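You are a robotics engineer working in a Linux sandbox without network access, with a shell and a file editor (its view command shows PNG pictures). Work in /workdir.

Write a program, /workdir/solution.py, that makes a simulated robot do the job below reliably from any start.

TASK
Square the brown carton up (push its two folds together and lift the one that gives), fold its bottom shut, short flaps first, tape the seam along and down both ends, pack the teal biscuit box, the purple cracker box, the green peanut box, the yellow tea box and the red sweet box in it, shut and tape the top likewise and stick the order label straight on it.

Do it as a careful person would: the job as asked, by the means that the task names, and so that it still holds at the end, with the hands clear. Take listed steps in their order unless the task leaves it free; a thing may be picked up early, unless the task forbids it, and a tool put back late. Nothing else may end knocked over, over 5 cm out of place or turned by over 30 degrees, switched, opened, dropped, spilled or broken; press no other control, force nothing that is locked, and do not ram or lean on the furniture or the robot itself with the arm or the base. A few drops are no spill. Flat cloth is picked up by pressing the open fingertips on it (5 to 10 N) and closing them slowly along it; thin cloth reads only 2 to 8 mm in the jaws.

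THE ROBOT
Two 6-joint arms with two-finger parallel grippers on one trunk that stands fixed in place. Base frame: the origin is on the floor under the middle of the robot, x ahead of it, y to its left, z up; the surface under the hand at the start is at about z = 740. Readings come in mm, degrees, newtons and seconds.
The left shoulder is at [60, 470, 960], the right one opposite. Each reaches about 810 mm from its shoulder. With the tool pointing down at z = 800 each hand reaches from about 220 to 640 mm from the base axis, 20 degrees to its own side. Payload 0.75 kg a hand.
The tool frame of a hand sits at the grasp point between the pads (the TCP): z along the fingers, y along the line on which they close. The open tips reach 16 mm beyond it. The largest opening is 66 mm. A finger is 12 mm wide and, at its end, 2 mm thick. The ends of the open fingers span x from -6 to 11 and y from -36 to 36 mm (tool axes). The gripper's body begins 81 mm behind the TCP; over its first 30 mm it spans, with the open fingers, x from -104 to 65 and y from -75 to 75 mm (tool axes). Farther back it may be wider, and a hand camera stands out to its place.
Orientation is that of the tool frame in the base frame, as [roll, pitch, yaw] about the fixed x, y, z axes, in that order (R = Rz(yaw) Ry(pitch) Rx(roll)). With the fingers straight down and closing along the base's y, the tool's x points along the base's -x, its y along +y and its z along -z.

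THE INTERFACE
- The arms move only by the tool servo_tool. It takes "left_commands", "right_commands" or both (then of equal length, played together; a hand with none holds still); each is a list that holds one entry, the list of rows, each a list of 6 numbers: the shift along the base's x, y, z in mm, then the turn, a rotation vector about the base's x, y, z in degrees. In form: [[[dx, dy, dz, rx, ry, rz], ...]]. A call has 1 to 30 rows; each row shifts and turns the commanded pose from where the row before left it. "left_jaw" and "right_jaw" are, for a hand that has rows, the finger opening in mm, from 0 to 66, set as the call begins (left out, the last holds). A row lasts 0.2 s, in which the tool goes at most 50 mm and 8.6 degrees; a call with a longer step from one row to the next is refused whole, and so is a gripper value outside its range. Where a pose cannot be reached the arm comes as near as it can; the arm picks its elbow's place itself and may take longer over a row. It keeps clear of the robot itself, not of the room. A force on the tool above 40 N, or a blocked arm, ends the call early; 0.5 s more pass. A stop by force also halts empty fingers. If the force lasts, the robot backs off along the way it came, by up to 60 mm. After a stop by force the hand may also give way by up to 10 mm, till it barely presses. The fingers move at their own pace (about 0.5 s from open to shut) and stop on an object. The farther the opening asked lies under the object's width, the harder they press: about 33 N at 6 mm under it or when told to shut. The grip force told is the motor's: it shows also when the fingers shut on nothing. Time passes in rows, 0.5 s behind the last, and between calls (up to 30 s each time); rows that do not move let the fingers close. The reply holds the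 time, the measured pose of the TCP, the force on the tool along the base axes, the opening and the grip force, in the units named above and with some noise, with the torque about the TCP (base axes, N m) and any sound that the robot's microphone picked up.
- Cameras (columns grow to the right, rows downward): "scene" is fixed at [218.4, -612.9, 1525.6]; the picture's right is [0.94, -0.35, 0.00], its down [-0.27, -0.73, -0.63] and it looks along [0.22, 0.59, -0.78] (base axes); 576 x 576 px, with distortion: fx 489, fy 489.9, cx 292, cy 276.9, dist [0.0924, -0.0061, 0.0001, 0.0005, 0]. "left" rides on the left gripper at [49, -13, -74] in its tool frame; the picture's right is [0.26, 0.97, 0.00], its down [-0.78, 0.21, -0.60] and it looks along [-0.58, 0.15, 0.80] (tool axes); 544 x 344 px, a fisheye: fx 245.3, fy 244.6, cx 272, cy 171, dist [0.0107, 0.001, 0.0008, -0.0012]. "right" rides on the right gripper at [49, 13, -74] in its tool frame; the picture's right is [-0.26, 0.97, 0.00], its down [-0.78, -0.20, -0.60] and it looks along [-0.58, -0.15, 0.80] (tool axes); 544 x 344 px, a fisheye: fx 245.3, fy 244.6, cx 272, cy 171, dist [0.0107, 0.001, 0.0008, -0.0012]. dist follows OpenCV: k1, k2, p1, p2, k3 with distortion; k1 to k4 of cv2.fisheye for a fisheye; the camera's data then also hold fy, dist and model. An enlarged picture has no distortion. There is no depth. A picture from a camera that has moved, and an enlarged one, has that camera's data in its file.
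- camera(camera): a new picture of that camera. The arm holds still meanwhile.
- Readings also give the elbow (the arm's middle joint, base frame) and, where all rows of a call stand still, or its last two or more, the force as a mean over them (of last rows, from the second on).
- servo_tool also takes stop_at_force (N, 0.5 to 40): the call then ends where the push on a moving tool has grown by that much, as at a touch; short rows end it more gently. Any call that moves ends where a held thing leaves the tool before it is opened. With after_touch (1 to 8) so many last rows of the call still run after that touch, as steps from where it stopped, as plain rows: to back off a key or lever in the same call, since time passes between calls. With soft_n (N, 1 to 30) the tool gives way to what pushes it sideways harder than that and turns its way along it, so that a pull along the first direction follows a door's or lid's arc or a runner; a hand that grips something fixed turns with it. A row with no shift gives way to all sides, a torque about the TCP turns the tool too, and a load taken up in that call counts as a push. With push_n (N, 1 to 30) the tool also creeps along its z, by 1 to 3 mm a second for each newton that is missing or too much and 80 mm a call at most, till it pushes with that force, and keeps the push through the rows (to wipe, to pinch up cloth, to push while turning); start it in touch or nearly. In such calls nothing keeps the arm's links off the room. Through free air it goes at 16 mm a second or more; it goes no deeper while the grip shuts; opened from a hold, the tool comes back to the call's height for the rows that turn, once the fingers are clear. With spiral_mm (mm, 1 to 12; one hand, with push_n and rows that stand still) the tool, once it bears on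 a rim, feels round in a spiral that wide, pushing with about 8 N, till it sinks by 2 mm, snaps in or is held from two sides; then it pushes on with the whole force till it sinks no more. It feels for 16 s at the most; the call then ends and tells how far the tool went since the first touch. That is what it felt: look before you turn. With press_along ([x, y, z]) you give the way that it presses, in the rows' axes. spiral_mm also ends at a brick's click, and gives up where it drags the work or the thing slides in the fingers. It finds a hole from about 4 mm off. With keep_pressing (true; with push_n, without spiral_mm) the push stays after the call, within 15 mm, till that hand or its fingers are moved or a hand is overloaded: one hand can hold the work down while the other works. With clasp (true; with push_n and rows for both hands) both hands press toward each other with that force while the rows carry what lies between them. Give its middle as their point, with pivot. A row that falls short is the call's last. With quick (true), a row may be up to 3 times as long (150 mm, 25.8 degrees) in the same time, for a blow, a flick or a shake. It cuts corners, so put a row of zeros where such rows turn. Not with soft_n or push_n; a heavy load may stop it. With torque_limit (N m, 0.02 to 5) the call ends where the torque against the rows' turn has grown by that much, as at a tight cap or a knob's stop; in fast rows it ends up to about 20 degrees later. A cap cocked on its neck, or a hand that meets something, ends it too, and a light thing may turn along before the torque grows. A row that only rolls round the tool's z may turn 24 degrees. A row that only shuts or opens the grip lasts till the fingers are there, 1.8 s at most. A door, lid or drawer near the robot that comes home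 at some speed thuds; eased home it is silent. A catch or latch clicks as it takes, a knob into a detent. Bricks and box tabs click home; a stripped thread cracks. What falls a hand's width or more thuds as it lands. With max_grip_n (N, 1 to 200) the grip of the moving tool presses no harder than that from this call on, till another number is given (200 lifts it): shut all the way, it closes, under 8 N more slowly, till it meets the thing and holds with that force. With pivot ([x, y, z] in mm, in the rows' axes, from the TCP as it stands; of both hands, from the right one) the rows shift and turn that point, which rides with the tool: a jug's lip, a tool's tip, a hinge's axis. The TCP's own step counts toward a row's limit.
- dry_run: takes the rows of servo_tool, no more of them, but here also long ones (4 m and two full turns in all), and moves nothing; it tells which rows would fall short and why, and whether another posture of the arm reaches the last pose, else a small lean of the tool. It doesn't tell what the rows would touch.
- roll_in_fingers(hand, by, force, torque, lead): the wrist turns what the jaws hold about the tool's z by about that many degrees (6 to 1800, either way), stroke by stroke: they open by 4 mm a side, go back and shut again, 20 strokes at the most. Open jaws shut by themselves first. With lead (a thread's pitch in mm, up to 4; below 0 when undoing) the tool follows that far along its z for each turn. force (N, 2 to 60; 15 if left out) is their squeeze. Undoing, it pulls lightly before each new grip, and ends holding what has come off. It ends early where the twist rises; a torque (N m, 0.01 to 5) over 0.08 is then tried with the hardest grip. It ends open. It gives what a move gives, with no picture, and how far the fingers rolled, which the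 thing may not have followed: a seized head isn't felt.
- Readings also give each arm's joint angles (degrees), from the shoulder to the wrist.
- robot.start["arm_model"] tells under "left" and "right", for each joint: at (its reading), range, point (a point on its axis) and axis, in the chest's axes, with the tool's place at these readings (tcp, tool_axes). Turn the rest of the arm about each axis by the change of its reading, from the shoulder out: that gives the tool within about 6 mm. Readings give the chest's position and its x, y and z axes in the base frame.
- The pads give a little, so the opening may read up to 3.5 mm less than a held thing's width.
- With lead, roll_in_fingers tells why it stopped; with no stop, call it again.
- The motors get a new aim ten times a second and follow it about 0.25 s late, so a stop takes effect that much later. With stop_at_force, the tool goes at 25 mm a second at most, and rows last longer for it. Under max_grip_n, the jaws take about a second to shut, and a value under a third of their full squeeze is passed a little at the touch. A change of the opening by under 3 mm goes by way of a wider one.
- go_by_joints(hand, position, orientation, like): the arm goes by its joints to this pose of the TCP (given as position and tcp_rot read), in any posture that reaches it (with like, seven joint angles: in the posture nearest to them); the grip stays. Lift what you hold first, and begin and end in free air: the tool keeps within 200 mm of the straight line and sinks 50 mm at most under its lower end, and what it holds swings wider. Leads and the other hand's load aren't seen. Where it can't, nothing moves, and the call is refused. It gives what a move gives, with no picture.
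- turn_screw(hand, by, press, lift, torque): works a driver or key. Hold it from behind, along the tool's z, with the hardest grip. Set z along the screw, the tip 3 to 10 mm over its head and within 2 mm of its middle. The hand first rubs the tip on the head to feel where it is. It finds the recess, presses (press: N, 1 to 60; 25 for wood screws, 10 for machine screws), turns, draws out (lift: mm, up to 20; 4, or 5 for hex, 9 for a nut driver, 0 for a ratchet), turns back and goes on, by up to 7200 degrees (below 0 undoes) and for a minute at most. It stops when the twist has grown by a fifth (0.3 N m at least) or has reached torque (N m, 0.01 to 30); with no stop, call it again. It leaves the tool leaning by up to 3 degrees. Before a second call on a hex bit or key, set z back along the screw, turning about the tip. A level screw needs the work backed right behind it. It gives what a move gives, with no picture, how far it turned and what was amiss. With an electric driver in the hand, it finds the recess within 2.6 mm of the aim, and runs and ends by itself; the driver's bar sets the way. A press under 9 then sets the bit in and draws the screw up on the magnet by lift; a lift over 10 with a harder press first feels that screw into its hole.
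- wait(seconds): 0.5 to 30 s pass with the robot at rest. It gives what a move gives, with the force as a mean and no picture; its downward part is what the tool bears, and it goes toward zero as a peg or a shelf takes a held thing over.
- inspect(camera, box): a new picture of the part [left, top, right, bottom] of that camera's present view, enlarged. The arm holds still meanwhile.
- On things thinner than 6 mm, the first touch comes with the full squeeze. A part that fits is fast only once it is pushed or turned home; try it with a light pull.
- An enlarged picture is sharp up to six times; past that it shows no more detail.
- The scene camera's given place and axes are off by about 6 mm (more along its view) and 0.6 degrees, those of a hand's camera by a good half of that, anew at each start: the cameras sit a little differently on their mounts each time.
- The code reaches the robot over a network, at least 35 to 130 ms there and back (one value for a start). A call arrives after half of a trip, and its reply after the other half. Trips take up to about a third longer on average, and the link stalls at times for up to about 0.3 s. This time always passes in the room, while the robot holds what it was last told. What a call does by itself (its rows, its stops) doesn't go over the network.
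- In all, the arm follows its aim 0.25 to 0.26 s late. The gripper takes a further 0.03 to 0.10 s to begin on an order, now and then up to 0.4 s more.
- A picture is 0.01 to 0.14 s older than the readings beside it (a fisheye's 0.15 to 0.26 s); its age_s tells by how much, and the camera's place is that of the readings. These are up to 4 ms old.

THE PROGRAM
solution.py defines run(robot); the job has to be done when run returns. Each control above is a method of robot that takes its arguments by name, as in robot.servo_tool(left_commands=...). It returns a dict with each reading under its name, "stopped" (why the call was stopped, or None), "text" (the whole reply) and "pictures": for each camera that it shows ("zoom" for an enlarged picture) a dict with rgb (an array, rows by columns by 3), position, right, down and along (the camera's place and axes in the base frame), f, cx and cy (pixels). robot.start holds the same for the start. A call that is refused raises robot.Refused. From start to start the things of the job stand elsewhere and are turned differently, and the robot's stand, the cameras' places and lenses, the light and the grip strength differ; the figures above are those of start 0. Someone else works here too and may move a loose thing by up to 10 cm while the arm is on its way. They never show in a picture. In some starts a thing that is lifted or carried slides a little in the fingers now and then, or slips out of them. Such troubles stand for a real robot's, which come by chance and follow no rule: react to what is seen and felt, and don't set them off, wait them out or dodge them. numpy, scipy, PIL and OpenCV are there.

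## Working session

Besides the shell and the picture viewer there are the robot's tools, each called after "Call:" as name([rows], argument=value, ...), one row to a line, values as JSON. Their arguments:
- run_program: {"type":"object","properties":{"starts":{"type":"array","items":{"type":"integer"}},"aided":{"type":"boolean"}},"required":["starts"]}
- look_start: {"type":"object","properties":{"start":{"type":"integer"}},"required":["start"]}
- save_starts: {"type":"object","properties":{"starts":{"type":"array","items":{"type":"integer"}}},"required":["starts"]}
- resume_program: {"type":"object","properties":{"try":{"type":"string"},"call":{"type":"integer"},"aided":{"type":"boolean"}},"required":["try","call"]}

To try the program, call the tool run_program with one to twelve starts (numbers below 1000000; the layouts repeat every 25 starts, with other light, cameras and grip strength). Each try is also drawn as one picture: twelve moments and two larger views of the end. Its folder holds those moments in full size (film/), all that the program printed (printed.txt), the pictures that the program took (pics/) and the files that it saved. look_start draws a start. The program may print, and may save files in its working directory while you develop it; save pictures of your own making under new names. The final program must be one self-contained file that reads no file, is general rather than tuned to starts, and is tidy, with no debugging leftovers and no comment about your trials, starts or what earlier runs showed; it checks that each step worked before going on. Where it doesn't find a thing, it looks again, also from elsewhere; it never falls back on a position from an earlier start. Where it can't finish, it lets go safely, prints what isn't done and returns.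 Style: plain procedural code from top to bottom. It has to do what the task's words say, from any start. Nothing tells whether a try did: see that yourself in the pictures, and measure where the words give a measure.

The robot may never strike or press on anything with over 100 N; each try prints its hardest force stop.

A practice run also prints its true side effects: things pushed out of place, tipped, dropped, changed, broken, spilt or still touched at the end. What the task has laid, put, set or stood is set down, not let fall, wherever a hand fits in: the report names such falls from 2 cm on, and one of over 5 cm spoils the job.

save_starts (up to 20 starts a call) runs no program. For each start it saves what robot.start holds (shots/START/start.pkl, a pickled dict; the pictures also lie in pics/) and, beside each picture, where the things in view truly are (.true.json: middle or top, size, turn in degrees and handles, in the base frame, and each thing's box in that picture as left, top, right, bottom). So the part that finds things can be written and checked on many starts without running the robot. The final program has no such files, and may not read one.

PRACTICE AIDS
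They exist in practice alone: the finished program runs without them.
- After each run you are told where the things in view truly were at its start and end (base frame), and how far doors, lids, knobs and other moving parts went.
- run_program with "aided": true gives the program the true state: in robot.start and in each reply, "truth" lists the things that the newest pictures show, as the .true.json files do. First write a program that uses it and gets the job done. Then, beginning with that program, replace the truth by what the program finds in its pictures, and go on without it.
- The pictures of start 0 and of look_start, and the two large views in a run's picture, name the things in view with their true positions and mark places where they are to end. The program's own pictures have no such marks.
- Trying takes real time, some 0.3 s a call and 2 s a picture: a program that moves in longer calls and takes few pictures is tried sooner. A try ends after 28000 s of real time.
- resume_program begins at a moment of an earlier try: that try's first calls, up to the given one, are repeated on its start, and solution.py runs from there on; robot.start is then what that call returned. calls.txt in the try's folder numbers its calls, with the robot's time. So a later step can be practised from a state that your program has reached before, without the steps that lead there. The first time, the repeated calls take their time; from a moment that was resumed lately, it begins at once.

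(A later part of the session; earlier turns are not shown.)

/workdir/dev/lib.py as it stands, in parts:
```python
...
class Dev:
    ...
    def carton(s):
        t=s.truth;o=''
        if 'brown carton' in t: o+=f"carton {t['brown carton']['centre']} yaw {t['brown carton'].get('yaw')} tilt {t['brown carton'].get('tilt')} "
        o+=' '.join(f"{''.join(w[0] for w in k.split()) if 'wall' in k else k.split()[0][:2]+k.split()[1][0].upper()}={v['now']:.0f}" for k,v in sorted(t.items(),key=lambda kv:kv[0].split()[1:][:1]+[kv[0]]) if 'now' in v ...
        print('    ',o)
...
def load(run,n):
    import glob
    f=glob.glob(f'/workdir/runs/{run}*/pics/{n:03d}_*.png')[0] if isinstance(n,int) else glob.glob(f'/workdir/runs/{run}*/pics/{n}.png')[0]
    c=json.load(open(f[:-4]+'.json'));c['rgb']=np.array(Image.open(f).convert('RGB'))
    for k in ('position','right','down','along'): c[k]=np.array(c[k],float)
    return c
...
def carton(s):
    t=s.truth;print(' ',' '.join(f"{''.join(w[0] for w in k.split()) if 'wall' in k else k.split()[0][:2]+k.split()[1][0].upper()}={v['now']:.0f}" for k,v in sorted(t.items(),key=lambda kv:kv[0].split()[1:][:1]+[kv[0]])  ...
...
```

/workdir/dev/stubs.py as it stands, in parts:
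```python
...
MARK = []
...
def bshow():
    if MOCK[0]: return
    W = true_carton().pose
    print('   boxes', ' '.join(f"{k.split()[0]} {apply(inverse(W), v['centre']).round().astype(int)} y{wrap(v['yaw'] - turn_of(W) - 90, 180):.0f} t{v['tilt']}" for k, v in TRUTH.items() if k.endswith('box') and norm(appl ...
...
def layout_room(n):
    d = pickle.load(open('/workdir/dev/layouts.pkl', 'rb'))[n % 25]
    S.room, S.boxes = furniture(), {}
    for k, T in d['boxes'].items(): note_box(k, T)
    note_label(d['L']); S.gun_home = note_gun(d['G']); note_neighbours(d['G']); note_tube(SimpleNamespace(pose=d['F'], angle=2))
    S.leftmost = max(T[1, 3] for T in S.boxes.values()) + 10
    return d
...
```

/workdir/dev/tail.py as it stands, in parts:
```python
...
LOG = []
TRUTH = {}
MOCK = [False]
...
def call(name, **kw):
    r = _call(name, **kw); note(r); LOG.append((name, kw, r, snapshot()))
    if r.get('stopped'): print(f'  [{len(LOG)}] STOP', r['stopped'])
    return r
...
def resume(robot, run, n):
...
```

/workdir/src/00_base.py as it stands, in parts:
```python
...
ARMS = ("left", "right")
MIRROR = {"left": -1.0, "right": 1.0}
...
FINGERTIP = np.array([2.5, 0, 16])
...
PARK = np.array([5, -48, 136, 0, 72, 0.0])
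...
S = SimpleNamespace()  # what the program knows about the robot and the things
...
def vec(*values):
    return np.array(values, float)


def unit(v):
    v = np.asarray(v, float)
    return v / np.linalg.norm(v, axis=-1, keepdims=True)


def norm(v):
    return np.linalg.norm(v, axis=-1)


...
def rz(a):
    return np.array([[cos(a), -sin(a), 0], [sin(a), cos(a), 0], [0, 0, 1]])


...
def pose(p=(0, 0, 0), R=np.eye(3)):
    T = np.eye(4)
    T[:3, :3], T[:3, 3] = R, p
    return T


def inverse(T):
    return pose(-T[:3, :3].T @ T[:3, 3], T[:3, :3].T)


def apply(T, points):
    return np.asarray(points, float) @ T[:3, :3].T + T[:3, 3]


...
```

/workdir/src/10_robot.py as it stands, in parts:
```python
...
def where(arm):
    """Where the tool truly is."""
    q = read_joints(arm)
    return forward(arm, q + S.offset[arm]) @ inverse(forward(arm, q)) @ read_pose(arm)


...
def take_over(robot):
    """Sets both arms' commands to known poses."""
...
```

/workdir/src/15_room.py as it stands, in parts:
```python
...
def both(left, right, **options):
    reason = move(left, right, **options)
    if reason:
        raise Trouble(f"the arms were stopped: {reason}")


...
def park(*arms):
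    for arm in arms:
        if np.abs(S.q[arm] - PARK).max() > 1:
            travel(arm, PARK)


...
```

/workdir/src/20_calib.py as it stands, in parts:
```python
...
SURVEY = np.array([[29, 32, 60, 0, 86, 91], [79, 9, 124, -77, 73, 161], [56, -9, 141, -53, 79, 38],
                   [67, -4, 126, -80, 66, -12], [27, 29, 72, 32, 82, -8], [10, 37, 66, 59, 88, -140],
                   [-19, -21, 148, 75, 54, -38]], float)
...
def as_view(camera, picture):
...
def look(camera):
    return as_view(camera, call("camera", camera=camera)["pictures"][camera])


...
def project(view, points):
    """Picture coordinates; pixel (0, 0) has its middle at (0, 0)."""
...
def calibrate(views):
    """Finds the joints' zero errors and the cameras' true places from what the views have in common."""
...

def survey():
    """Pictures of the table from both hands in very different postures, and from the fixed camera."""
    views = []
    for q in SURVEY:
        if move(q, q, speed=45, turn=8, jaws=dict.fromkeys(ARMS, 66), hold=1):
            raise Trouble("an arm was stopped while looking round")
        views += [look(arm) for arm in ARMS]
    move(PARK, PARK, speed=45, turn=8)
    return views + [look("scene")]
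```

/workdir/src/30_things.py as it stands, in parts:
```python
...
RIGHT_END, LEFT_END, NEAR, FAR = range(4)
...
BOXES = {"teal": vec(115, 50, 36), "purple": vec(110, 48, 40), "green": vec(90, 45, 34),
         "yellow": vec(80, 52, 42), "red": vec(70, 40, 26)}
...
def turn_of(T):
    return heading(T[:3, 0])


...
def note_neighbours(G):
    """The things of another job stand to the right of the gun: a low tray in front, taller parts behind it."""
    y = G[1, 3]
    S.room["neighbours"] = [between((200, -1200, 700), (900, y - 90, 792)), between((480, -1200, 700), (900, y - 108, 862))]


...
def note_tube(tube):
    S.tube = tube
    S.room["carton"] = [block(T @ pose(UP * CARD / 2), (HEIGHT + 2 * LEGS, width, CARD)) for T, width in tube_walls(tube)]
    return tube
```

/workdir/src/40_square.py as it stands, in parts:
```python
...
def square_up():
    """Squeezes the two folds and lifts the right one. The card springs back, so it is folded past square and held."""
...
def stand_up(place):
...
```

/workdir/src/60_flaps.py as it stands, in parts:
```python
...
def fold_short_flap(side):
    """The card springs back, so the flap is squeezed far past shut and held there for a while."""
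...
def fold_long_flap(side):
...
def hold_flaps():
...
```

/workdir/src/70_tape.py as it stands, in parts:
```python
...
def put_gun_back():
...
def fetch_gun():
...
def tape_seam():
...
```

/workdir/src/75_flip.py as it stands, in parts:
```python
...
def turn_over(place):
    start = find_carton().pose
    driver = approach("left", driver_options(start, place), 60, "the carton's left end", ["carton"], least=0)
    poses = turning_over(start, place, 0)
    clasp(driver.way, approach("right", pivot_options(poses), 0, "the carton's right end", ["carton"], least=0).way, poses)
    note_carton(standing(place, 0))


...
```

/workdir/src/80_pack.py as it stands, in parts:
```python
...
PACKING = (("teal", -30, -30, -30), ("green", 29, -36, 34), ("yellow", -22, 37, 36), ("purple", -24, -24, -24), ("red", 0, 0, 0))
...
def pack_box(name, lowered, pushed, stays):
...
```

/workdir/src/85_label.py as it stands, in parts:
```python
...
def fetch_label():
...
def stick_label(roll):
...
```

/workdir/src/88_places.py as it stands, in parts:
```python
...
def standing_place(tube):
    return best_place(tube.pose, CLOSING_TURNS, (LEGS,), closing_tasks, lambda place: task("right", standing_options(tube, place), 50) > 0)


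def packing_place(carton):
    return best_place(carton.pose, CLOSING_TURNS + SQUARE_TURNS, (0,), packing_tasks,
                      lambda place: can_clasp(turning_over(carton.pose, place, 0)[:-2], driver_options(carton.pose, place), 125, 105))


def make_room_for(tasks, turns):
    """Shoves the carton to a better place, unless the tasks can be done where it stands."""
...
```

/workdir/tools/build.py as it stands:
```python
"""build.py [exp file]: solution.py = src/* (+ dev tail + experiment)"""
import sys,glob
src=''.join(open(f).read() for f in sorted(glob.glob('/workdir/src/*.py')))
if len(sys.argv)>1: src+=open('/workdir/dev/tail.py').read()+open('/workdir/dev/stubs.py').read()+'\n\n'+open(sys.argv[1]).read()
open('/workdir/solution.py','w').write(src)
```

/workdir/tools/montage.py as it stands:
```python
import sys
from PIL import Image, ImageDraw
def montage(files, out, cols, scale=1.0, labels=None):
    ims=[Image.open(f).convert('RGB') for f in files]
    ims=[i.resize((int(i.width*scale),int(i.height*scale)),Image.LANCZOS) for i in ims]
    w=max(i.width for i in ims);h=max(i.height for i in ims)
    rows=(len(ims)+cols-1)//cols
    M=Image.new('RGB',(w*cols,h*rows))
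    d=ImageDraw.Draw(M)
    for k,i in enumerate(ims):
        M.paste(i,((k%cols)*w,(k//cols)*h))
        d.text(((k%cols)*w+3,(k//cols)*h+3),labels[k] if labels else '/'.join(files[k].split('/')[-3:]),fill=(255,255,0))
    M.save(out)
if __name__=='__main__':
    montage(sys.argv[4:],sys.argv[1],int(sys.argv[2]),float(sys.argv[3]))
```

```bash
cd /workdir && cat >> src/20_calib.py <<'E'


def close_up(point, size):
    """An enlarged picture from the fixed camera of a place that is this wide."""
    half = min(size / 2 * S.scene.focal[0] / norm(point - S.scene.pose[:3, 3]), 287)
    u, v = np.clip(project(S.scene, point), half, 576 - half)
    box = [int(u - half), int(v - half), int(u + half), int(v + half)]
    return as_view("scene", call("inspect", camera="scene", box=box)["pictures"]["zoom"])


def views_of(point, size):
    """New pictures from those cameras that have the place in sight."""
    views = []
    for arm in ARMS:
        x, y, z = apply(inverse(where(arm)), point) - (49, 0, -74)
        if norm((x, y, z)) < 620 and unit((x, y, z)) @ (-0.58, -0.15 * MIRROR[arm], 0.8) > 0.55:
            views.append(look(arm))
    return views + [close_up(point, size)]
E
python3 - <<'E'
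s=open('/workdir/src/20_calib.py').read()
a=s.index('def survey'); b=s.index('def close_up')
s=s[:a]+'''def survey(middle):
    """Pictures of the table, whose things lie round this y, from both hands in very different postures."""
    views, turn = [], vec(np.clip(-middle / 10, -5, 25), 0, 0, 0, 0, 0)
    for q in SURVEY:
        both(q + turn, q - turn, speed=45, turn=8, jaws=dict.fromkeys(ARMS, 66), hold=1)
        views += [look(arm) for arm in ARMS]
    both(PARK, PARK, speed=45, turn=8)
    return views + [S.scene]


'''+s[b:]
open('/workdir/src/20_calib.py','w').write(s)
E
cat > src/90_run.py <<'E'


# ---------------------------------------------------------------- the job

def erect():
    for _ in range(4):
        if find_tube().angle > 72:
            break
        square_up()
    stand_up(standing_place(S.tube))
    park("right")


def close_and_tape():
    make_room_for(closing_tasks, CLOSING_TURNS)
    for side in (RIGHT_END, LEFT_END) * 3:
        if find_carton().flaps[side] < 80:
            fold_short_flap(side)
    make_room_for(taping_tasks, CLOSING_TURNS)
    fold_long_flap(NEAR)
    fold_long_flap(FAR)
    hold_flaps()
    fetch_gun()
    tape_seam()
    put_gun_back()
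    park(*ARMS)


def pack():
    turn_over(packing_place(find_carton()))
    park(*ARMS)
    for plan in PACKING:
        pack_box(*plan)
    park(*ARMS)


def label():
    make_room_for(labelling_tasks, SQUARE_TURNS + (110, 120))
    stick_label(fetch_label())
    park(*ARMS)


def run(robot):
    take_over(robot)
    both(PARK, PARK)
    S.scene = look("scene")
    find_everything()
    erect()
    close_and_tape()
    pack()
    close_and_tape()
    label()
E
cat > exp/full.py <<'E'
import traceback, time
ALL = {}
OUT = open('/tmp/mock_marks.txt' if 'G' in globals() or __import__('os').getcwd() == '/tmp' else 'marks.txt', 'w')
_print = print
def print(*a, **k): _print(*a, **k, file=OUT, flush=True)
_note = note
def note(r):
    _note(r); ALL.update(TRUTH)
def which_start():
    D = pickle.load(open('/workdir/dev/layouts.pkl', 'rb'))
    if MOCK[0]: return int(sys.argv[1]) % 25
    return min(D, key=lambda n: sum(norm(D[n]['boxes'][k.split()[0]][:3, 3] - t['centre']) for k, t in ALL.items() if k.endswith('box')))
def find_everything():
    n = which_start(); layout_room(n); S.layout = n
    if MOCK[0]: return
    views = survey(S.label[1, 3] + 145); b = calibrate(views)
    _print('layout', n, 'inliers', np.bincount(b.view[b.errors < 1.2]))
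    print(*S.offset.values(), *S.mount.values(), S.scene_error)
    S.scene = look('scene')
    for k in BOXES: find_box(k)
    find_label(); S.gun_home = find_gun(); note_neighbours(S.gun)
_find_box, _find_gun, _find_label, _find_tube, _find_carton = find_box, find_gun, find_label, find_tube, find_carton
def tagged(tag):
    if not MOCK[0]: LOG[-1][3]['tag'] = tag
def find_box(name):
    if not MOCK[0]: views_of(S.boxes[name][:3, 3], 260); tagged(name)
    return _find_box(name)
def find_gun():
    if not MOCK[0]: views_of(S.gun[:3, 3], 400); tagged('gun')
    return _find_gun()
def find_label():
    if not MOCK[0]: views_of(S.label[:3, 3], 240); tagged('label')
    return _find_label()
def find_tube():
    if not MOCK[0]: views_of(apply(S.tube.pose, (0, -60, 40)), 540); tagged('tube')
    t = _find_tube(); print('tube', t.pose[:2, 3], round(turn_of(t.pose)), t.angle); return t
def find_carton():
    if not MOCK[0]: views_of(apply(S.carton.pose, (0, 0, S.carton.legs + 80)), 440); tagged('carton')
    return _find_carton()
def cb(tag):
    if 'back wall' in TRUTH and 'carton' not in vars(S): print('     wall', 180 - TRUTH['back wall']['now'], TRUTH['back wall']['centre'])
    if tag in ('released',): bshow()
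MARK.append(cb)
def logged(name):
    f = globals()[name]
    def g(*a, **k):
        print(f'== {name} {[x for x in a if isinstance(x, (str, int))]} call {len(LOG)} t {S.reading["time_s"]}')
        STAGE[0] = name
        r = f(*a, **k)
        if MOCK[0] and name == 'square_up': note_tube(SimpleNamespace(pose=S.tube.pose @ pose((0, 10 - GIVE[0], 0)), angle=90))
        if MOCK[0] and name == 'shove_tube': note_tube(SimpleNamespace(pose=S.tube.pose @ pose((0, 33, 0), rz(4)), angle=2))
        if name.endswith('place'): print('   ->', r[:2, 3], round(turn_of(r)))
        return r
    globals()[name] = g
STAGE, GIVE = [''], [0]
_lfo = left_fold_options
def left_fold_options(tube, give, middle): GIVE[0] = give; return _lfo(tube, give, middle)
for name in ('square_up shove_tube stand_up best_place fold_short_flap fold_long_flap hold_flaps fetch_gun tape_seam put_gun_back turn_over slide_carton '
             'pack_box pick_box put_box drag_nearer fetch_label stick_label').split(): logged(name)
def guarded(f, *a):
    try: f(*a); _print('done', S.reading['time_s'], 'cpu', round(time.process_time()))
    except Exception as e:
        traceback.print_exc(file=OUT); _print('FAILED in', STAGE[0], 'call', len(LOG), 't', S.reading['time_s'], repr(e))
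    if not MOCK[0]: close_up(apply(S.carton.pose if 'carton' in vars(S) else S.tube.pose, (0, 0, 90)), 480)
_run = run
def run(robot):
    if not MOCK[0]: note(robot.start)
    guarded(_run, robot)
E
python3 tools/build.py exp/full.py; cat /tmp/t4.out | sort -n; timeout 400 python3 tools/mock2.py 2 | tail -20; grep -v '^   call' /tmp/mock_marks.txt | tail -40
```

```text
!! call 68 right margin 41 q5 17 jump 25 [ 30.2  14.3 136.7 -89.7  16.6 -62.8] [ 408.6 -333.3  805.7]
!! call 206 right margin 41 q5 17 jump 25 [ 29.8  14.3 136.7 -89.7  16.6 -62.8] [ 409.4 -335.5  805.7]
done 708.6 cpu 85
mock ok, time 709 calls 272
== stand_up [] call 29 t 56.6
tube [434. -90.] 0 90
== fold_short_flap [0] call 38 t 81.6
== fold_short_flap [1] call 46 t 108.2
== fold_long_flap [2] call 54 t 133.2
== fold_long_flap [3] call 59 t 148.2
== hold_flaps [] call 62 t 157.0
== fetch_gun [] call 66 t 166.0
== tape_seam [] call 71 t 176.8
== put_gun_back [] call 91 t 234.8
== best_place [] call 99 t 256.8
   -> [375. -10.] 80
== turn_over [] call 99 t 256.8
== pack_box ['teal', -30, -30, -30] call 109 t 300.0
== pick_box ['left', 'teal'] call 109 t 300.0
== pack_box ['green', 29, -36, 34] call 119 t 319.2
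== pick_box ['left', 'green'] call 119 t 319.2
== pack_box ['yellow', -22, 37, 36] call 131 t 343.4
== drag_nearer ['yellow'] call 131 t 343.4
== pick_box ['left', 'yellow'] call 136 t 353.2
== pack_box ['purple', -24, -24, -24] call 148 t 380.2
== pick_box ['left', 'purple'] call 148 t 380.2
== pack_box ['red', 0, 0, 0] call 158 t 400.0
== pick_box ['left', 'red'] call 158 t 400.0
== best_place [] call 169 t 424.6
   -> [415. -70.] 142
== slide_carton [] call 169 t 424.6
== fold_short_flap [0] call 176 t 452.4
== fold_short_flap [1] call 184 t 479.0
== fold_long_flap [2] call 192 t 504.0
== fold_long_flap [3] call 197 t 518.6
== hold_flaps [] call 200 t 528.0
== fetch_gun [] call 204 t 537.2
== tape_seam [] call 209 t 548.8
== put_gun_back [] call 229 t 604.4
== best_place [] call 237 t 627.6
   -> [415.  30.] 110
== slide_carton [] call 237 t 627.6
== fetch_label [] call 244 t 651.8
== stick_label [90] call 249 t 663.8
```

```bash
cd /workdir; sleep 100; cat /tmp/t4.out | sort -n; pgrep -f t4.py
```

```text
0 tube(396,-69,-6) stand(415,-110,142) 20 [41s] pack(415,-130,136) ['r']  [104s] close 20 label -inf(415,-90,120) 28 [116s]
1 tube(420,-202,-5) stand(415,-230,136) 25 [16s] pack(415,-230,136) ['r'] tg [36s] close 25 label -inf(415,-90,120) 28 [45s]
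2 tube(434,-90,0) stand(395,-70,148) 26 [19s] pack(375,-10,80) ['l', 'r'] tpgr [48s] close -inf(415,-70,142) 25 label -inf(415,30,110) 28 [84s]
3 tube(454,-232,-23) stand(395,-230,136) 26 [16s] pack(375,-250,136) ['r'] t [36s] close 24 label -inf(415,-90,120) 28 [43s]
4 tube(434,-40,0) stand(395,-50,148) 26 [10s] !!there is no good place for the carton [34s]
5 tube(388,-72,-10) stand(415,-90,148) 25 [26s] pack(375,-10,90) ['l', 'r'] pr [51s] close -inf(395,-30,148) 25 label -inf(415,70,80) 28 [81s]
6 tube(428,-109,-20) stand(415,-130,142) 25 [32s] pack(415,-150,130) ['r']  [63s] close 25 label 15 [63s]
8446
8448
8451
8452
```

Call:
run_program(starts=[2,1,6,24], aided=true)

```text
start 2: the program ran to its end; ended at 48 s after 43 calls; force stops 0; side effects: none; picture: runs/067_start2/film.png
truly, at the start (base frame, mm): brown carton middle [434.0, 50.0, 742.0], turned -90.0 degrees; teal biscuit box middle [359.0, 225.0, 758.0], turned 2.0 degrees; brown carton inside top [384.0, 50.0, 818.0], turned -90.0 degrees; purple cracker box middle [319.0, 326.0, 760.0], turned 175.0 degrees; green peanut box middle [509.0, 253.0, 757.0], turned -135.0 degrees; yellow tea box middle [667.0, 123.0, 761.0], turned 96.0 degrees; red sweet box middle [606.0, 313.0, 753.0], turned -93.0 degrees; order label middle [649.0, -145.0, 815.0], turned -90.0 degrees; brown carton back bottom flap middle [340.0, -100.0, 751.0], turned to 0.0 degrees (shut 90.0, open 0.0); brown carton front bottom flap middle [340.0, 50.0, 742.0], turned to 0.0 degrees (shut 90.0, open 0.0); brown carton back wall middle [434.0, -100.0, 751.0], turned to 178.0 degrees (shut 90.0, open 0.0); brown carton left bottom flap middle [344.0, 85.0, 748.0], turned to 0.0 degrees (shut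 90.0, open 0.0); brown carton left wall middle [434.0, 85.0, 748.0], turned to 2.0 degrees (shut 90.0, open 0.0); brown carton back top flap middle [528.0, -100.0, 751.0], turned to 0.0 degrees (shut 90.0, open 0.0); brown carton front top flap middle [528.0, 50.0, 742.0], turned to 0.0 degrees (shut 90.0, open 0.0); brown carton left top flap middle [524.0, 85.0, 748.0], turned to 0.0 degrees (shut 90.0, open 0.0)
truly, at the end (base frame, mm): brown carton middle [434.0, 50.0, 742.0], turned -90.0 degrees; teal biscuit box middle [359.0, 225.0, 758.0], turned 2.0 degrees; brown carton inside top [384.0, 50.0, 818.0], turned -90.0 degrees; purple cracker box middle [319.0, 326.0, 760.0], turned 175.0 degrees; green peanut box middle [509.0, 253.0, 757.0], turned -135.0 degrees; yellow tea box middle [667.0, 123.0, 761.0], turned 96.0 degrees; red sweet box middle [606.0, 313.0, 753.0], turned -93.0 degrees; order label middle [649.0, -145.0, 815.0], turned -90.0 degrees; blue towel middle [385.0, -545.0, 767.0], its own corners [[467.0, -512.0, 768.0], [392.0, -566.0, 752.0], [437.0, -632.0, 756.0], [357.0, -468.0, 748.0]], 21% lying open; white tray middle [389.0, -540.0, 754.0], turned -90.0 degrees; red tape gun middle [473.0, -316.0, 769.0], turned 2.0 degrees; yellow collar middle [547.0, -463.0, 762.0], turned 90.0 degrees; red ticket holder middle [572.0, -518.0, 766.0], turned 180.0 degrees; silver stem middle [600.0, -462.0, 796.0], turned 90.0 degrees; brown carton right bottom flap middle [344.0, -135.0, 744.0], turned to -0.0 degrees (shut 90.0, open 0.0)
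truly, parts that move: brown carton back bottom flap turns from 90 (shut) to 0 (open) degrees: 0 at the start, 0 to 0 on the way, 0 at the end; brown carton front bottom flap turns from 90 (shut) to 0 (open) degrees: 0 at the start, 0 to 0 on the way, 0 at the end; brown carton back wall turns from 90 (shut) to 0 (open) degrees: 178 at the start, 178 to 178 on the way, 178 at the end; brown carton left bottom flap turns from 90 (shut) to 0 (open) degrees: 0 at the start, 0 to 0 on the way, 0 at the end; brown carton left wall turns from 90 (shut) to 0 (open) degrees: 2 at the start, 2 to 2 on the way, 2 at the end; brown carton back top flap turns from 90 (shut) to 0 (open) degrees: 0 at the start, 0 to 0 on the way, 0 at the end; brown carton front top flap turns from 90 (shut) to 0 (open) degrees: 0 at the start, 0 to 0 on the way, 0 at the end; brown carton left top flap turns from 90 (shut) to 0 (open) degrees: 0 at the start, 0 to 0 on the way, 0 at the end
layout 2 inliers [ 82 125 123 202 132 216 260 182 239 172  50  35 178 289 363]
FAILED in  call 42 t 35.0 KeyError('back wall')

start 1: the program ran to its end; ended at 75 s after 56 calls; force stops 0; side effects: none; picture: runs/067_start1/film.png
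truly, at the start (base frame, mm): brown carton middle [420.0, -211.0, 742.0], turned -95.0 degrees; teal biscuit box middle [369.0, -20.0, 758.0], turned 25.0 degrees; brown carton inside top [371.0, -207.0, 818.0], turned -95.0 degrees; purple cracker box middle [334.0, 86.0, 760.0], turned 175.0 degrees; green peanut box middle [510.0, -49.0, 757.0], turned 5.0 degrees; yellow tea box middle [657.0, -172.0, 761.0], turned 141.0 degrees; red sweet box middle [533.0, 33.0, 753.0], turned 83.0 degrees; order label middle [638.0, -373.0, 815.0], turned -99.0 degrees; brown carton back bottom flap middle [313.0, -352.0, 751.0], turned to 0.0 degrees (shut 90.0, open 0.0); brown carton back wall middle [406.0, -361.0, 751.0], turned to 178.0 degrees (shut 90.0, open 0.0); brown carton right bottom flap middle [313.0, -387.0, 744.0], turned to -0.0 degrees (shut 90.0, open 0.0); brown carton right wall middle [403.0, -396.0, 744.0], turned to 2.0 degrees (shut 90.0, open 0.0); brown carton back top flap middle [499.0, -369.0, 751.0], turned to 0.0 degrees (shut 90.0, open 0.0); brown carton front bottom flap middle [327.0, -202.0, 742.0], turned to 0.0 degrees (shut 90.0, open 0.0); brown carton left bottom flap middle [334.0, -168.0, 748.0], turned to 0.0 degrees (shut 90.0, open 0.0); brown carton left wall middle [423.0, -176.0, 748.0], turned to 2.0 degrees (shut 90.0, open 0.0)
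truly, at the end (base frame, mm): brown carton middle [427.0, -202.0, 742.0], turned -93.0 degrees; teal biscuit box middle [367.0, -17.0, 758.0], turned 25.0 degrees; brown carton inside top [377.0, -200.0, 818.0], turned -93.0 degrees; purple cracker box middle [334.0, 86.0, 760.0], turned 175.0 degrees; green peanut box middle [510.0, -49.0, 757.0], turned 5.0 degrees; yellow tea box middle [657.0, -172.0, 761.0], turned 141.0 degrees; red sweet box middle [533.0, 33.0, 753.0], turned 83.0 degrees; order label middle [638.0, -373.0, 815.0], turned -99.0 degrees; brown carton left wall middle [429.0, -167.0, 748.0], turned to 2.0 degrees (shut 90.0, open 0.0); brown carton left bottom flap middle [339.0, -163.0, 748.0], turned to 0.1 degrees (shut 90.0, open 0.0); brown carton front bottom flap middle [333.0, -198.0, 742.0], turned to -0.0 degrees (shut 90.0, open 0.0); brown carton right wall middle [418.0, -387.0, 744.0], turned to 2.0 degrees (shut 90.0, open 0.0); brown carton left top flap middle [518.0, -171.0, 748.0], turned to 0.1 degrees (shut 90.0, open 0.0); brown carton back wall middle [420.0, -352.0, 751.0], turned to 178.0 degrees (shut 90.0, open 0.0); red tape gun middle [443.0, -558.0, 769.0], turned 7.0 degrees; brown carton right top flap middle [508.0, -391.0, 744.0], turned to -0.0 degrees (shut 90.0, open 0.0)
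truly, parts that move: brown carton back bottom flap turns from 90 (shut) to 0 (open) degrees: 0 at the start, 0 to 0 on the way, 0 at the end; brown carton back wall turns from 90 (shut) to 0 (open) degrees: 178 at the start, 178 to 178 on the way, 178 at the end; brown carton right bottom flap turns from 90 (shut) to 0 (open) degrees: -0 at the start, -0 to -0 on the way, -0 at the end; brown carton right wall turns from 90 (shut) to 0 (open) degrees: 2 at the start, 2 to 2 on the way, 2 at the end; brown carton back top flap turns from 90 (shut) to 0 (open) degrees: 0 at the start, 0 to 0 on the way, 0 at the end; brown carton front bottom flap turns from 90 (shut) to 0 (open) degrees: 0 at the start, -0.1 to 0.1 on the way, -0 at the end; brown carton left bottom flap turns from 90 (shut) to 0 (open) degrees: 0 at the start, 0 to 0.1 on the way, 0.1 at the end; brown carton left wall turns from 90 (shut) to 0 (open) degrees: 2 at the start, 2 to 2 on the way, 2 at the end
layout 1 inliers [ 40   2 203  45 172  51 169 140  57 107   0  65  68  38 154]
FAILED in square_up call 55 t 75.1 Trouble('the arms were stopped: stopped in row 1 (right hand): the arm was blocked (hand on something outside); the commanded pose is now the measured one')

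start 6: the program ran to its end; ended at 65 s after 52 calls; force stops 1, the hardest at 40 N; side effects: order box back is still touched; picture: runs/067_start6/film.png
truly, at the start (base frame, mm): teal biscuit box middle [393.0, 70.0, 758.0], turned -13.0 degrees; brown carton inside top [377.0, -101.0, 818.0], turned -110.0 degrees; purple cracker box middle [328.0, 170.0, 760.0], turned 4.0 degrees; green peanut box middle [627.0, -53.0, 757.0], turned 126.0 degrees; yellow tea box middle [592.0, 155.0, 761.0], turned -180.0 degrees; red sweet box middle [543.0, 64.0, 753.0], turned -89.0 degrees; order label middle [630.0, -317.0, 815.0], turned -87.0 degrees; brown carton left bottom flap middle [351.0, -55.0, 748.0], turned to 0.0 degrees (shut 90.0, open 0.0); brown carton back bottom flap middle [285.0, -227.0, 751.0], turned to 0.0 degrees (shut 90.0, open 0.0); brown carton front bottom flap middle [336.0, -86.0, 742.0], turned to 0.0 degrees (shut 90.0, open 0.0); brown carton left wall middle [436.0, -85.0, 748.0], turned to 2.0 degrees (shut 90.0, open 0.0); brown carton back wall middle [374.0, -259.0, 751.0], turned to 178.0 degrees (shut 90.0, open 0.0); brown carton right bottom flap middle [277.0, -262.0, 744.0], turned to -0.0 degrees (shut 90.0, open 0.0); brown carton right wall middle [362.0, -292.0, 744.0], turned to 2.0 degrees (shut 90.0, open 0.0); brown carton back top flap middle [462.0, -291.0, 751.0], turned to 0.0 degrees (shut 90.0, open 0.0); brown carton left top flap middle [520.0, -115.0, 748.0], turned to 0.0 degrees (shut 90.0, open 0.0)
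truly, at the end (base frame, mm): brown carton middle [430.0, -118.0, 742.0], turned -111.0 degrees; teal biscuit box middle [393.0, 70.0, 758.0], turned -13.0 degrees; brown carton inside top [384.0, -101.0, 819.0], turned -111.0 degrees; purple cracker box middle [328.0, 170.0, 760.0], turned 4.0 degrees; green peanut box middle [627.0, -53.0, 757.0], turned 126.0 degrees; yellow tea box middle [592.0, 155.0, 761.0], turned -180.0 degrees; red sweet box middle [543.0, 64.0, 753.0], turned -89.0 degrees; order label middle [630.0, -317.0, 815.0], turned -87.0 degrees; brown carton right wall middle [364.0, -291.0, 744.0], turned to 2.0 degrees (shut 90.0, open 0.0); brown carton left wall middle [443.0, -85.0, 749.0], turned to 2.0 degrees (shut 90.0, open 0.0); brown carton back wall middle [377.0, -258.0, 751.0], turned to 178.0 degrees (shut 90.0, open 0.0); brown carton left top flap middle [527.0, -118.0, 749.0], turned to 0.0 degrees (shut 90.0, open 0.0); brown carton right bottom flap middle [280.0, -259.0, 744.0], turned to -0.0 degrees (shut 90.0, open 0.0); brown carton right top flap middle [448.0, -323.0, 744.0], turned to -0.0 degrees (shut 90.0, open 0.0); brown carton left bottom flap middle [359.0, -53.0, 749.0], turned to 0.0 degrees (shut 90.0, open 0.0); brown carton back bottom flap middle [289.0, -225.0, 751.0], turned to 0.0 degrees (shut 90.0, open 0.0)
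truly, parts that move: brown carton left bottom flap turns from 90 (shut) to 0 (open) degrees: 0 at the start, 0 to 0 on the way, 0 at the end; brown carton back bottom flap turns from 90 (shut) to 0 (open) degrees: 0 at the start, 0 to 0 on the way, 0 at the end; brown carton front bottom flap turns from 90 (shut) to 0 (open) degrees: 0 at the start, 0 to 0 on the way, 0 at the end; brown carton left wall turns from 90 (shut) to 0 (open) degrees: 2 at the start, 2 to 2 on the way, 2 at the end; brown carton back wall turns from 90 (shut) to 0 (open) degrees: 178 at the start, 178 to 178 on the way, 178 at the end; brown carton right bottom flap turns from 90 (shut) to 0 (open) degrees: -0 at the start, -0 to -0 on the way, -0 at the end; brown carton right wall turns from 90 (shut) to 0 (open) degrees: 2 at the start, 2 to 2 on the way, 2 at the end; brown carton back top flap turns from 90 (shut) to 0 (open) degrees: 0 at the start, 0 to 0 on the way, 0 at the end
layout 6 inliers [ 50  14 199 112 190  99 205 159  60 209   0 159 139 152 292]
FAILED in square_up call 51 t 64.5 Trouble('the arms were stopped: stopped in row 6 (left hand): the force on the tool passed its limit at 40 N (the readings are from after the stop); the commanded pose is now the measured one')

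start 24: the program ran to its end; ended at 43 s after 42 calls; force stops 0; side effects: none; picture: runs/067_start24/film.png
truly, at the start (base frame, mm): brown carton middle [364.0, -19.0, 742.0], turned -70.0 degrees; teal biscuit box middle [341.0, 154.0, 758.0], turned 7.0 degrees; brown carton inside top [317.0, -36.0, 818.0], turned -70.0 degrees; purple cracker box middle [356.0, 260.0, 760.0], turned -9.0 degrees; green peanut box middle [518.0, 176.0, 757.0], turned 12.0 degrees; yellow tea box middle [475.0, 263.0, 761.0], turned -90.0 degrees; red sweet box middle [567.0, 47.0, 753.0], turned 31.0 degrees; order label middle [634.0, -106.0, 815.0], turned -97.0 degrees; brown carton left bottom flap middle [267.0, -16.0, 748.0], turned to 0.0 degrees (shut 90.0, open 0.0); brown carton front bottom flap middle [276.0, -51.0, 742.0], turned to 0.0 degrees (shut 90.0, open 0.0); brown carton left wall middle [352.0, 14.0, 748.0], turned to 2.0 degrees (shut 90.0, open 0.0); brown carton left top flap middle [437.0, 44.0, 748.0], turned to 0.0 degrees (shut 90.0, open 0.0); brown carton back bottom flap middle [326.0, -192.0, 751.0], turned to 0.0 degrees (shut 90.0, open 0.0); brown carton back wall middle [414.0, -160.0, 751.0], turned to 178.0 degrees (shut 90.0, open 0.0); brown carton right bottom flap middle [341.0, -224.0, 744.0], turned to -0.0 degrees (shut 90.0, open 0.0); brown carton front top flap middle [452.0, 12.0, 742.0], turned to 0.0 degrees (shut 90.0, open 0.0)
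truly, at the end (base frame, mm): brown carton middle [364.0, -19.0, 742.0], turned -70.0 degrees; teal biscuit box middle [341.0, 154.0, 758.0], turned 7.0 degrees; brown carton inside top [317.0, -36.0, 818.0], turned -70.0 degrees; purple cracker box middle [356.0, 260.0, 760.0], turned -9.0 degrees; green peanut box middle [518.0, 176.0, 757.0], turned 12.0 degrees; yellow tea box middle [475.0, 263.0, 761.0], turned -90.0 degrees; red sweet box middle [567.0, 47.0, 753.0], turned 31.0 degrees; order label middle [634.0, -106.0, 815.0], turned -97.0 degrees; blue towel middle [385.0, -595.0, 767.0], its own corners [[467.0, -562.0, 768.0], [392.0, -616.0, 752.0], [437.0, -682.0, 756.0], [357.0, -518.0, 748.0]], 21% lying open; white tray middle [389.0, -590.0, 754.0], turned -90.0 degrees; red tape gun middle [464.0, -365.0, 769.0], turned 15.0 degrees; brown carton right bottom flap middle [341.0, -224.0, 744.0], turned to -0.0 degrees (shut 90.0, open 0.0); brown carton back bottom flap middle [326.0, -192.0, 751.0], turned to 0.0 degrees (shut 90.0, open 0.0); yellow collar middle [547.0, -513.0, 762.0], turned 90.0 degrees; brown carton right wall middle [426.0, -194.0, 744.0], turned to 2.0 degrees (shut 90.0, open 0.0); silver stem middle [600.0, -512.0, 796.0], turned 90.0 degrees
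truly, parts that move: brown carton left bottom flap turns from 90 (shut) to 0 (open) degrees: 0 at the start, 0 to 0 on the way, 0 at the end; brown carton front bottom flap turns from 90 (shut) to 0 (open) degrees: 0 at the start, 0 to 0 on the way, 0 at the end; brown carton left wall turns from 90 (shut) to 0 (open) degrees: 2 at the start, 2 to 2 on the way, 2 at the end; brown carton left top flap turns from 90 (shut) to 0 (open) degrees: 0 at the start, 0 to 0 on the way, 0 at the end; brown carton back bottom flap turns from 90 (shut) to 0 (open) degrees: 0 at the start, 0 to 0 on the way, 0 at the end; brown carton back wall turns from 90 (shut) to 0 (open) degrees: 178 at the start, 178 to 178 on the way, 178 at the end; brown carton right bottom flap turns from 90 (shut) to 0 (open) degrees: -0 at the start, -0 to -0 on the way, -0 at the end; brown carton front top flap turns from 90 (shut) to 0 (open) degrees: 0 at the start, 0 to 0 on the way, 0 at the end
layout 24 inliers [26 43 36 70 19 79 67 88 65 53 17  2 36 96 90]
FAILED in  call 41 t 35.4 KeyError('back wall')
```

```bash
cd /workdir && for s in 1 6; do grep -v Traceback runs/067_start$s/marks.txt | grep -v '^  File\|^    [a-z~^]' | cut -c1-230; done; cat /tmp/t4.out | sort -n | tail -18
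```

```text
[ 1.5 -0.1 -0.1 -0.9 -1.9  2.2] [ 0.6 -0.1  0.2 -4.2  2.3  0.1] [ 0.4 -1.5 -2.9  0.2 -0.  -0. ] [ 0.9 -0.9 -1.4  0.2 -0.   0. ] [ 0.3 -5.2  0.4 -0.1  0.1 -0.5]
tube [ 419.1 -211.7] -5 2.0
== square_up [] call 38 t 37.5
tube [ 419.1 -211.7] -5 2.0
[46] landed |L [399 -91 745] e[-2 -4  4] r1 F[-3  4 18] w0 |R [ 392 -489  740] e[-1 -1 -1] r0 F[-4 -1 24] w0
     wall 2.0 [406.0, -361.0, 751.0]
[47] squeezed |L [ 381 -104  743] e[-18  -8  -2] r2 F[-8 24 11] w0 |R [ 393 -484  741] e[-1 -6  0] r1 F[ -4 -21  18] w0
     wall 2.0 [405.0, -363.0, 751.0]
[48] opening |L [ 381 -104  743] e[-18  -8  -2] r2 F[-7 27 13] w0 |R [ 396 -483  753] e[ 2 -6 -1] r1 F[  1 -20  -4] w0
     wall 2.0 [408.0, -362.0, 759.0]
[49] opening |L [ 381 -103  743] e[-19  -8  -2] r2 F[ 3 10 10] w0 |R [ 399 -481  774] e[ 4 -7  1] r1 F[  1 -19  -4] w0
     wall 2.0 [409.0, -360.0, 773.0]
[50] opening |L [ 381 -103  743] e[-19  -9  -2] r2 F[7 4 9] w0 |R [ 401 -477  801] e[  5 -11   4] r2 F[  1 -21  -2] w0
     wall 2.0 [411.0, -357.0, 792.0]
[51] opening |L [ 381 -101  743] e[-18  -7  -2] r2 F[7 0 6] w0 |R [ 400 -474  813] e[  4 -14   2] r2 F[  1 -18  -2] w0
     wall 2.0 [410.0, -352.0, 801.0]
[52] opening |L [387 -95 743] e[-12  -2  -2] r2 F[0 8 5] w0 |R [ 400 -464  836] e[  4 -18   2] r2 F[  1 -17  -1] w0
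     wall 2.0 [413.0, -343.0, 816.0]
[53] opening |L [390 -93 743] e[-10   0  -2] r2 F[1 5 1] w0 |R [ 403 -458  854] e[  4 -30   0] r3 F[ -7 -22   6] w0
     wall 2.0 [415.0, -337.0, 828.0]
[54] opening |L [390 -93 743] e[-10   0  -2] r2 F[3 0 0] w0 |R [ 408 -452  871] e[  8 -45   1] r5 F[ -5 -27   8] w0
     wall 2.0 [419.0, -333.0, 839.0]
  [55] STOP stopped in row 1 (right hand): the arm was blocked (hand on something outside); the commanded pose is now the measured one
         ~^^^^
<run_path>.Trouble: the arms were stopped: stopped in row 1 (right hand): the arm was blocked (hand on something outside); the commanded pose is now the measured one
[ 1.  -0.1  0.3 -2.9  0.4  0.8] [-0.5  0.2  0.2  1.9 -0.5 -4.3] [-1.1 -1.2  0.4  0.   0.   0. ] [ 4.3 -2.1 -3.9 -0.1  0.3 -0. ] [-2.3 -1.4  2.5  0.   0.3 -0.1]
tube [ 425.3 -118.1] -20 2.0
== square_up [] call 41 t 35.7
tube [ 425.3 -118.1] -20 2.0
[50] landed |L [484  -8 743] e[-2  2  2] r1 F[-15  15  24] w0 |R [ 328 -379  738] e[ 0 -1 -3] r0 F[-1 -1 10] w0
     wall 2.0 [374.0, -259.0, 751.0]
  [51] STOP stopped in row 6 (left hand): the force on the tool passed its limit at 40 N (the readings are from after the stop); the commanded pose is now the measured one
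         ~^^^^
<run_path>.Trouble: the arms were stopped: stopped in row 6 (left hand): the force on the tool passed its limit at 40 N (the readings are from after the stop); the commanded pose is now the measured one
0 tube(396,-69,-6) stand(415,-110,142) 20 [41s] pack(415,-130,136) ['r']  [104s] close 20 label -inf(415,-90,120) 28 [116s]
1 tube(420,-202,-5) stand(415,-230,136) 25 [16s] pack(415,-230,136) ['r'] tg [36s] close 25 label -inf(415,-90,120) 28 [45s]
2 tube(434,-90,0) stand(395,-70,148) 26 [19s] pack(375,-10,80) ['l', 'r'] tpgr [48s] close -inf(415,-70,142) 25 label -inf(415,30,110) 28 [84s]
3 tube(454,-232,-23) stand(395,-230,136) 26 [16s] pack(375,-250,136) ['r'] t [36s] close 24 label -inf(415,-90,120) 28 [43s]
4 tube(434,-40,0) stand(395,-50,148) 26 [10s] !!there is no good place for the carton [34s]
5 tube(388,-72,-10) stand(415,-90,148) 25 [26s] pack(375,-10,90) ['l', 'r'] pr [51s] close -inf(395,-30,148) 25 label -inf(415,70,80) 28 [81s]
6 tube(428,-109,-20) stand(415,-130,142) 25 [32s] pack(415,-150,130) ['r']  [63s] close 25 label 15 [63s]
7 tube(414,-52,4) stand(415,-90,142) 25 [22s] pack(375,-10,90) ['l', 'r'] pgr [50s] close -inf(395,-30,148) 25 label -inf(415,-30,100) 28 [83s]
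8 tube(353,-27,10) stand(395,-110,142) 19 [24s] pack(375,-10,80) ['l', 'r'] tpy [54s] close -inf(415,-50,148) 19 label -inf !!there is no good place for the carton [92s]
9 tube(409,-40,7) stand(395,-50,148) 26 [20s] pack(375,-10,80) ['l', 'r'] tpyr [48s] close -inf(395,-30,148) 26 label -inf(415,50,100) 28 [81s]
10 tube(420,-100,-6) stand(395,-90,148) 26 [12s] !!there is no good place for the carton [31s]
11 tube(344,-148,17) stand(375,-170,130) 17 [20s] pack(415,-170,80) ['r'] pr [37s] close -inf(415,-130,136) 17 label -inf(415,-90,120) 28 [97s]
12 tube(362,-57,-1) stand(415,-130,136) 22 [24s] pack(395,-150,130) ['r']  [66s] close 22 label -inf(415,-70,110) 28 [76s]
13 tube(418,-149,1) stand(415,-190,130) 25 [26s] pack(395,-210,136) ['r'] t [49s] close 25 label -inf(415,-90,110) 28 [57s]
```

```bash
cd /workdir && pkill -f t4.py; cat > exp/sq1.py <<'E'
def run(robot):
    n = 46 if abs(robot.start['right_position'][1] + 489) < 40 else 50
    resume(robot, '067_start1' if n == 46 else '067_start6', n)
    p = apply(where('left'), FINGERTIP); close_up(p, 130); look('left')
    print(p, S.tube.pose[:3, 3], apply(inverse(S.tube.pose), p))
    q = apply(where('right'), FINGERTIP); close_up(q, 130); print(apply(inverse(S.tube.pose), q))
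E
python3 tools/build.py exp/sq1.py
```

```text
(no output)
```

Call:
resume_program(try="067_start1", call=46, aided=true)

```text
start 1: the program ran to its end; ended at 64 s after 3 calls; force stops 0; side effects: order biscuits is still touched; picture: runs/068_start1/film.png
truly, at the start (base frame, mm): brown carton middle [420.0, -211.0, 742.0], turned -95.0 degrees; teal biscuit box middle [369.0, -20.0, 758.0], turned 25.0 degrees; brown carton inside top [371.0, -207.0, 818.0], turned -95.0 degrees; purple cracker box middle [334.0, 86.0, 760.0], turned 175.0 degrees; green peanut box middle [510.0, -49.0, 757.0], turned 5.0 degrees; yellow tea box middle [657.0, -172.0, 761.0], turned 141.0 degrees; red sweet box middle [533.0, 33.0, 753.0], turned 83.0 degrees; order label middle [638.0, -373.0, 815.0], turned -99.0 degrees; brown carton back bottom flap middle [313.0, -352.0, 751.0], turned to 0.0 degrees (shut 90.0, open 0.0); brown carton back wall middle [406.0, -361.0, 751.0], turned to 178.0 degrees (shut 90.0, open 0.0); brown carton right bottom flap middle [313.0, -387.0, 744.0], turned to -0.0 degrees (shut 90.0, open 0.0); brown carton right wall middle [403.0, -396.0, 744.0], turned to 2.0 degrees (shut 90.0, open 0.0); brown carton back top flap middle [499.0, -369.0, 751.0], turned to 0.0 degrees (shut 90.0, open 0.0); brown carton front bottom flap middle [327.0, -202.0, 742.0], turned to 0.0 degrees (shut 90.0, open 0.0); brown carton left bottom flap middle [334.0, -168.0, 748.0], turned to 0.0 degrees (shut 90.0, open 0.0); brown carton left wall middle [423.0, -176.0, 748.0], turned to 2.0 degrees (shut 90.0, open 0.0)
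truly, at the end (base frame, mm): brown carton middle [420.0, -211.0, 742.0], turned -95.0 degrees; teal biscuit box middle [369.0, -20.0, 758.0], turned 25.0 degrees; purple cracker box middle [334.0, 86.0, 760.0], turned 175.0 degrees; green peanut box middle [510.0, -49.0, 757.0], turned 5.0 degrees; yellow tea box middle [657.0, -172.0, 761.0], turned 141.0 degrees; red sweet box middle [533.0, 33.0, 753.0], turned 83.0 degrees; order label middle [638.0, -373.0, 815.0], turned -99.0 degrees; brown carton right wall middle [403.0, -396.0, 744.0], turned to 2.0 degrees (shut 90.0, open 0.0); red tape gun middle [443.0, -558.0, 769.0], turned 7.0 degrees; brown carton left wall middle [423.0, -176.0, 748.0], turned to 2.0 degrees (shut 90.0, open 0.0); brown carton left bottom flap middle [334.0, -168.0, 748.0], turned to 0.0 degrees (shut 90.0, open 0.0); brown carton back wall middle [406.0, -361.0, 751.0], turned to 178.0 degrees (shut 90.0, open 0.0); brown carton right bottom flap middle [313.0, -387.0, 744.0], turned to -0.0 degrees (shut 90.0, open 0.0); brown carton front bottom flap middle [327.0, -202.0, 742.0], turned to 0.0 degrees (shut 90.0, open 0.0); brown carton back top flap middle [499.0, -369.0, 751.0], turned to 0.0 degrees (shut 90.0, open 0.0); brown carton left top flap middle [513.0, -185.0, 748.0], turned to 0.0 degrees (shut 90.0, open 0.0)
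truly, parts that move: brown carton back bottom flap turns from 90 (shut) to 0 (open) degrees: 0 at the start, 0 to 0 on the way, 0 at the end; brown carton back wall turns from 90 (shut) to 0 (open) degrees: 178 at the start, 178 to 178 on the way, 178 at the end; brown carton right bottom flap turns from 90 (shut) to 0 (open) degrees: -0 at the start, -0 to -0 on the way, -0 at the end; brown carton right wall turns from 90 (shut) to 0 (open) degrees: 2 at the start, 2 to 2 on the way, 2 at the end; brown carton back top flap turns from 90 (shut) to 0 (open) degrees: 0 at the start, 0 to 0 on the way, 0 at the end; brown carton front bottom flap turns from 90 (shut) to 0 (open) degrees: 0 at the start, 0 to 0 on the way, 0 at the end; brown carton left bottom flap turns from 90 (shut) to 0 (open) degrees: 0 at the start, 0 to 0 on the way, 0 at the end; brown carton left wall turns from 90 (shut) to 0 (open) degrees: 2 at the start, 2 to 2 on the way, 2 at the end
[398.5 -90.5 745.5] [ 419.1 -211.7  740. ] [-31.  118.9   5.5]
[  -2.5 -278.5    0.4]
```

```bash
cd /workdir && cat tools/last.py | head -20; python3 tools/last.py 3 3 1
```

```text
import sys,glob,subprocess
# montage of the last n pictures of the newest (or named) run
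n=int(sys.argv[1]);cols=sys.argv[2];sc=sys.argv[3];run=sys.argv[4] if len(sys.argv)>4 else sorted(glob.glob('/workdir/runs/*'))[-1].split('/')[-1]
f=sorted(glob.glob(f'/workdir/runs/{run}*/pics/*.png'))[-n:]
subprocess.run(['python','/workdir/tools/montage.py','/workdir/view/m.png',cols,sc]+f)
```

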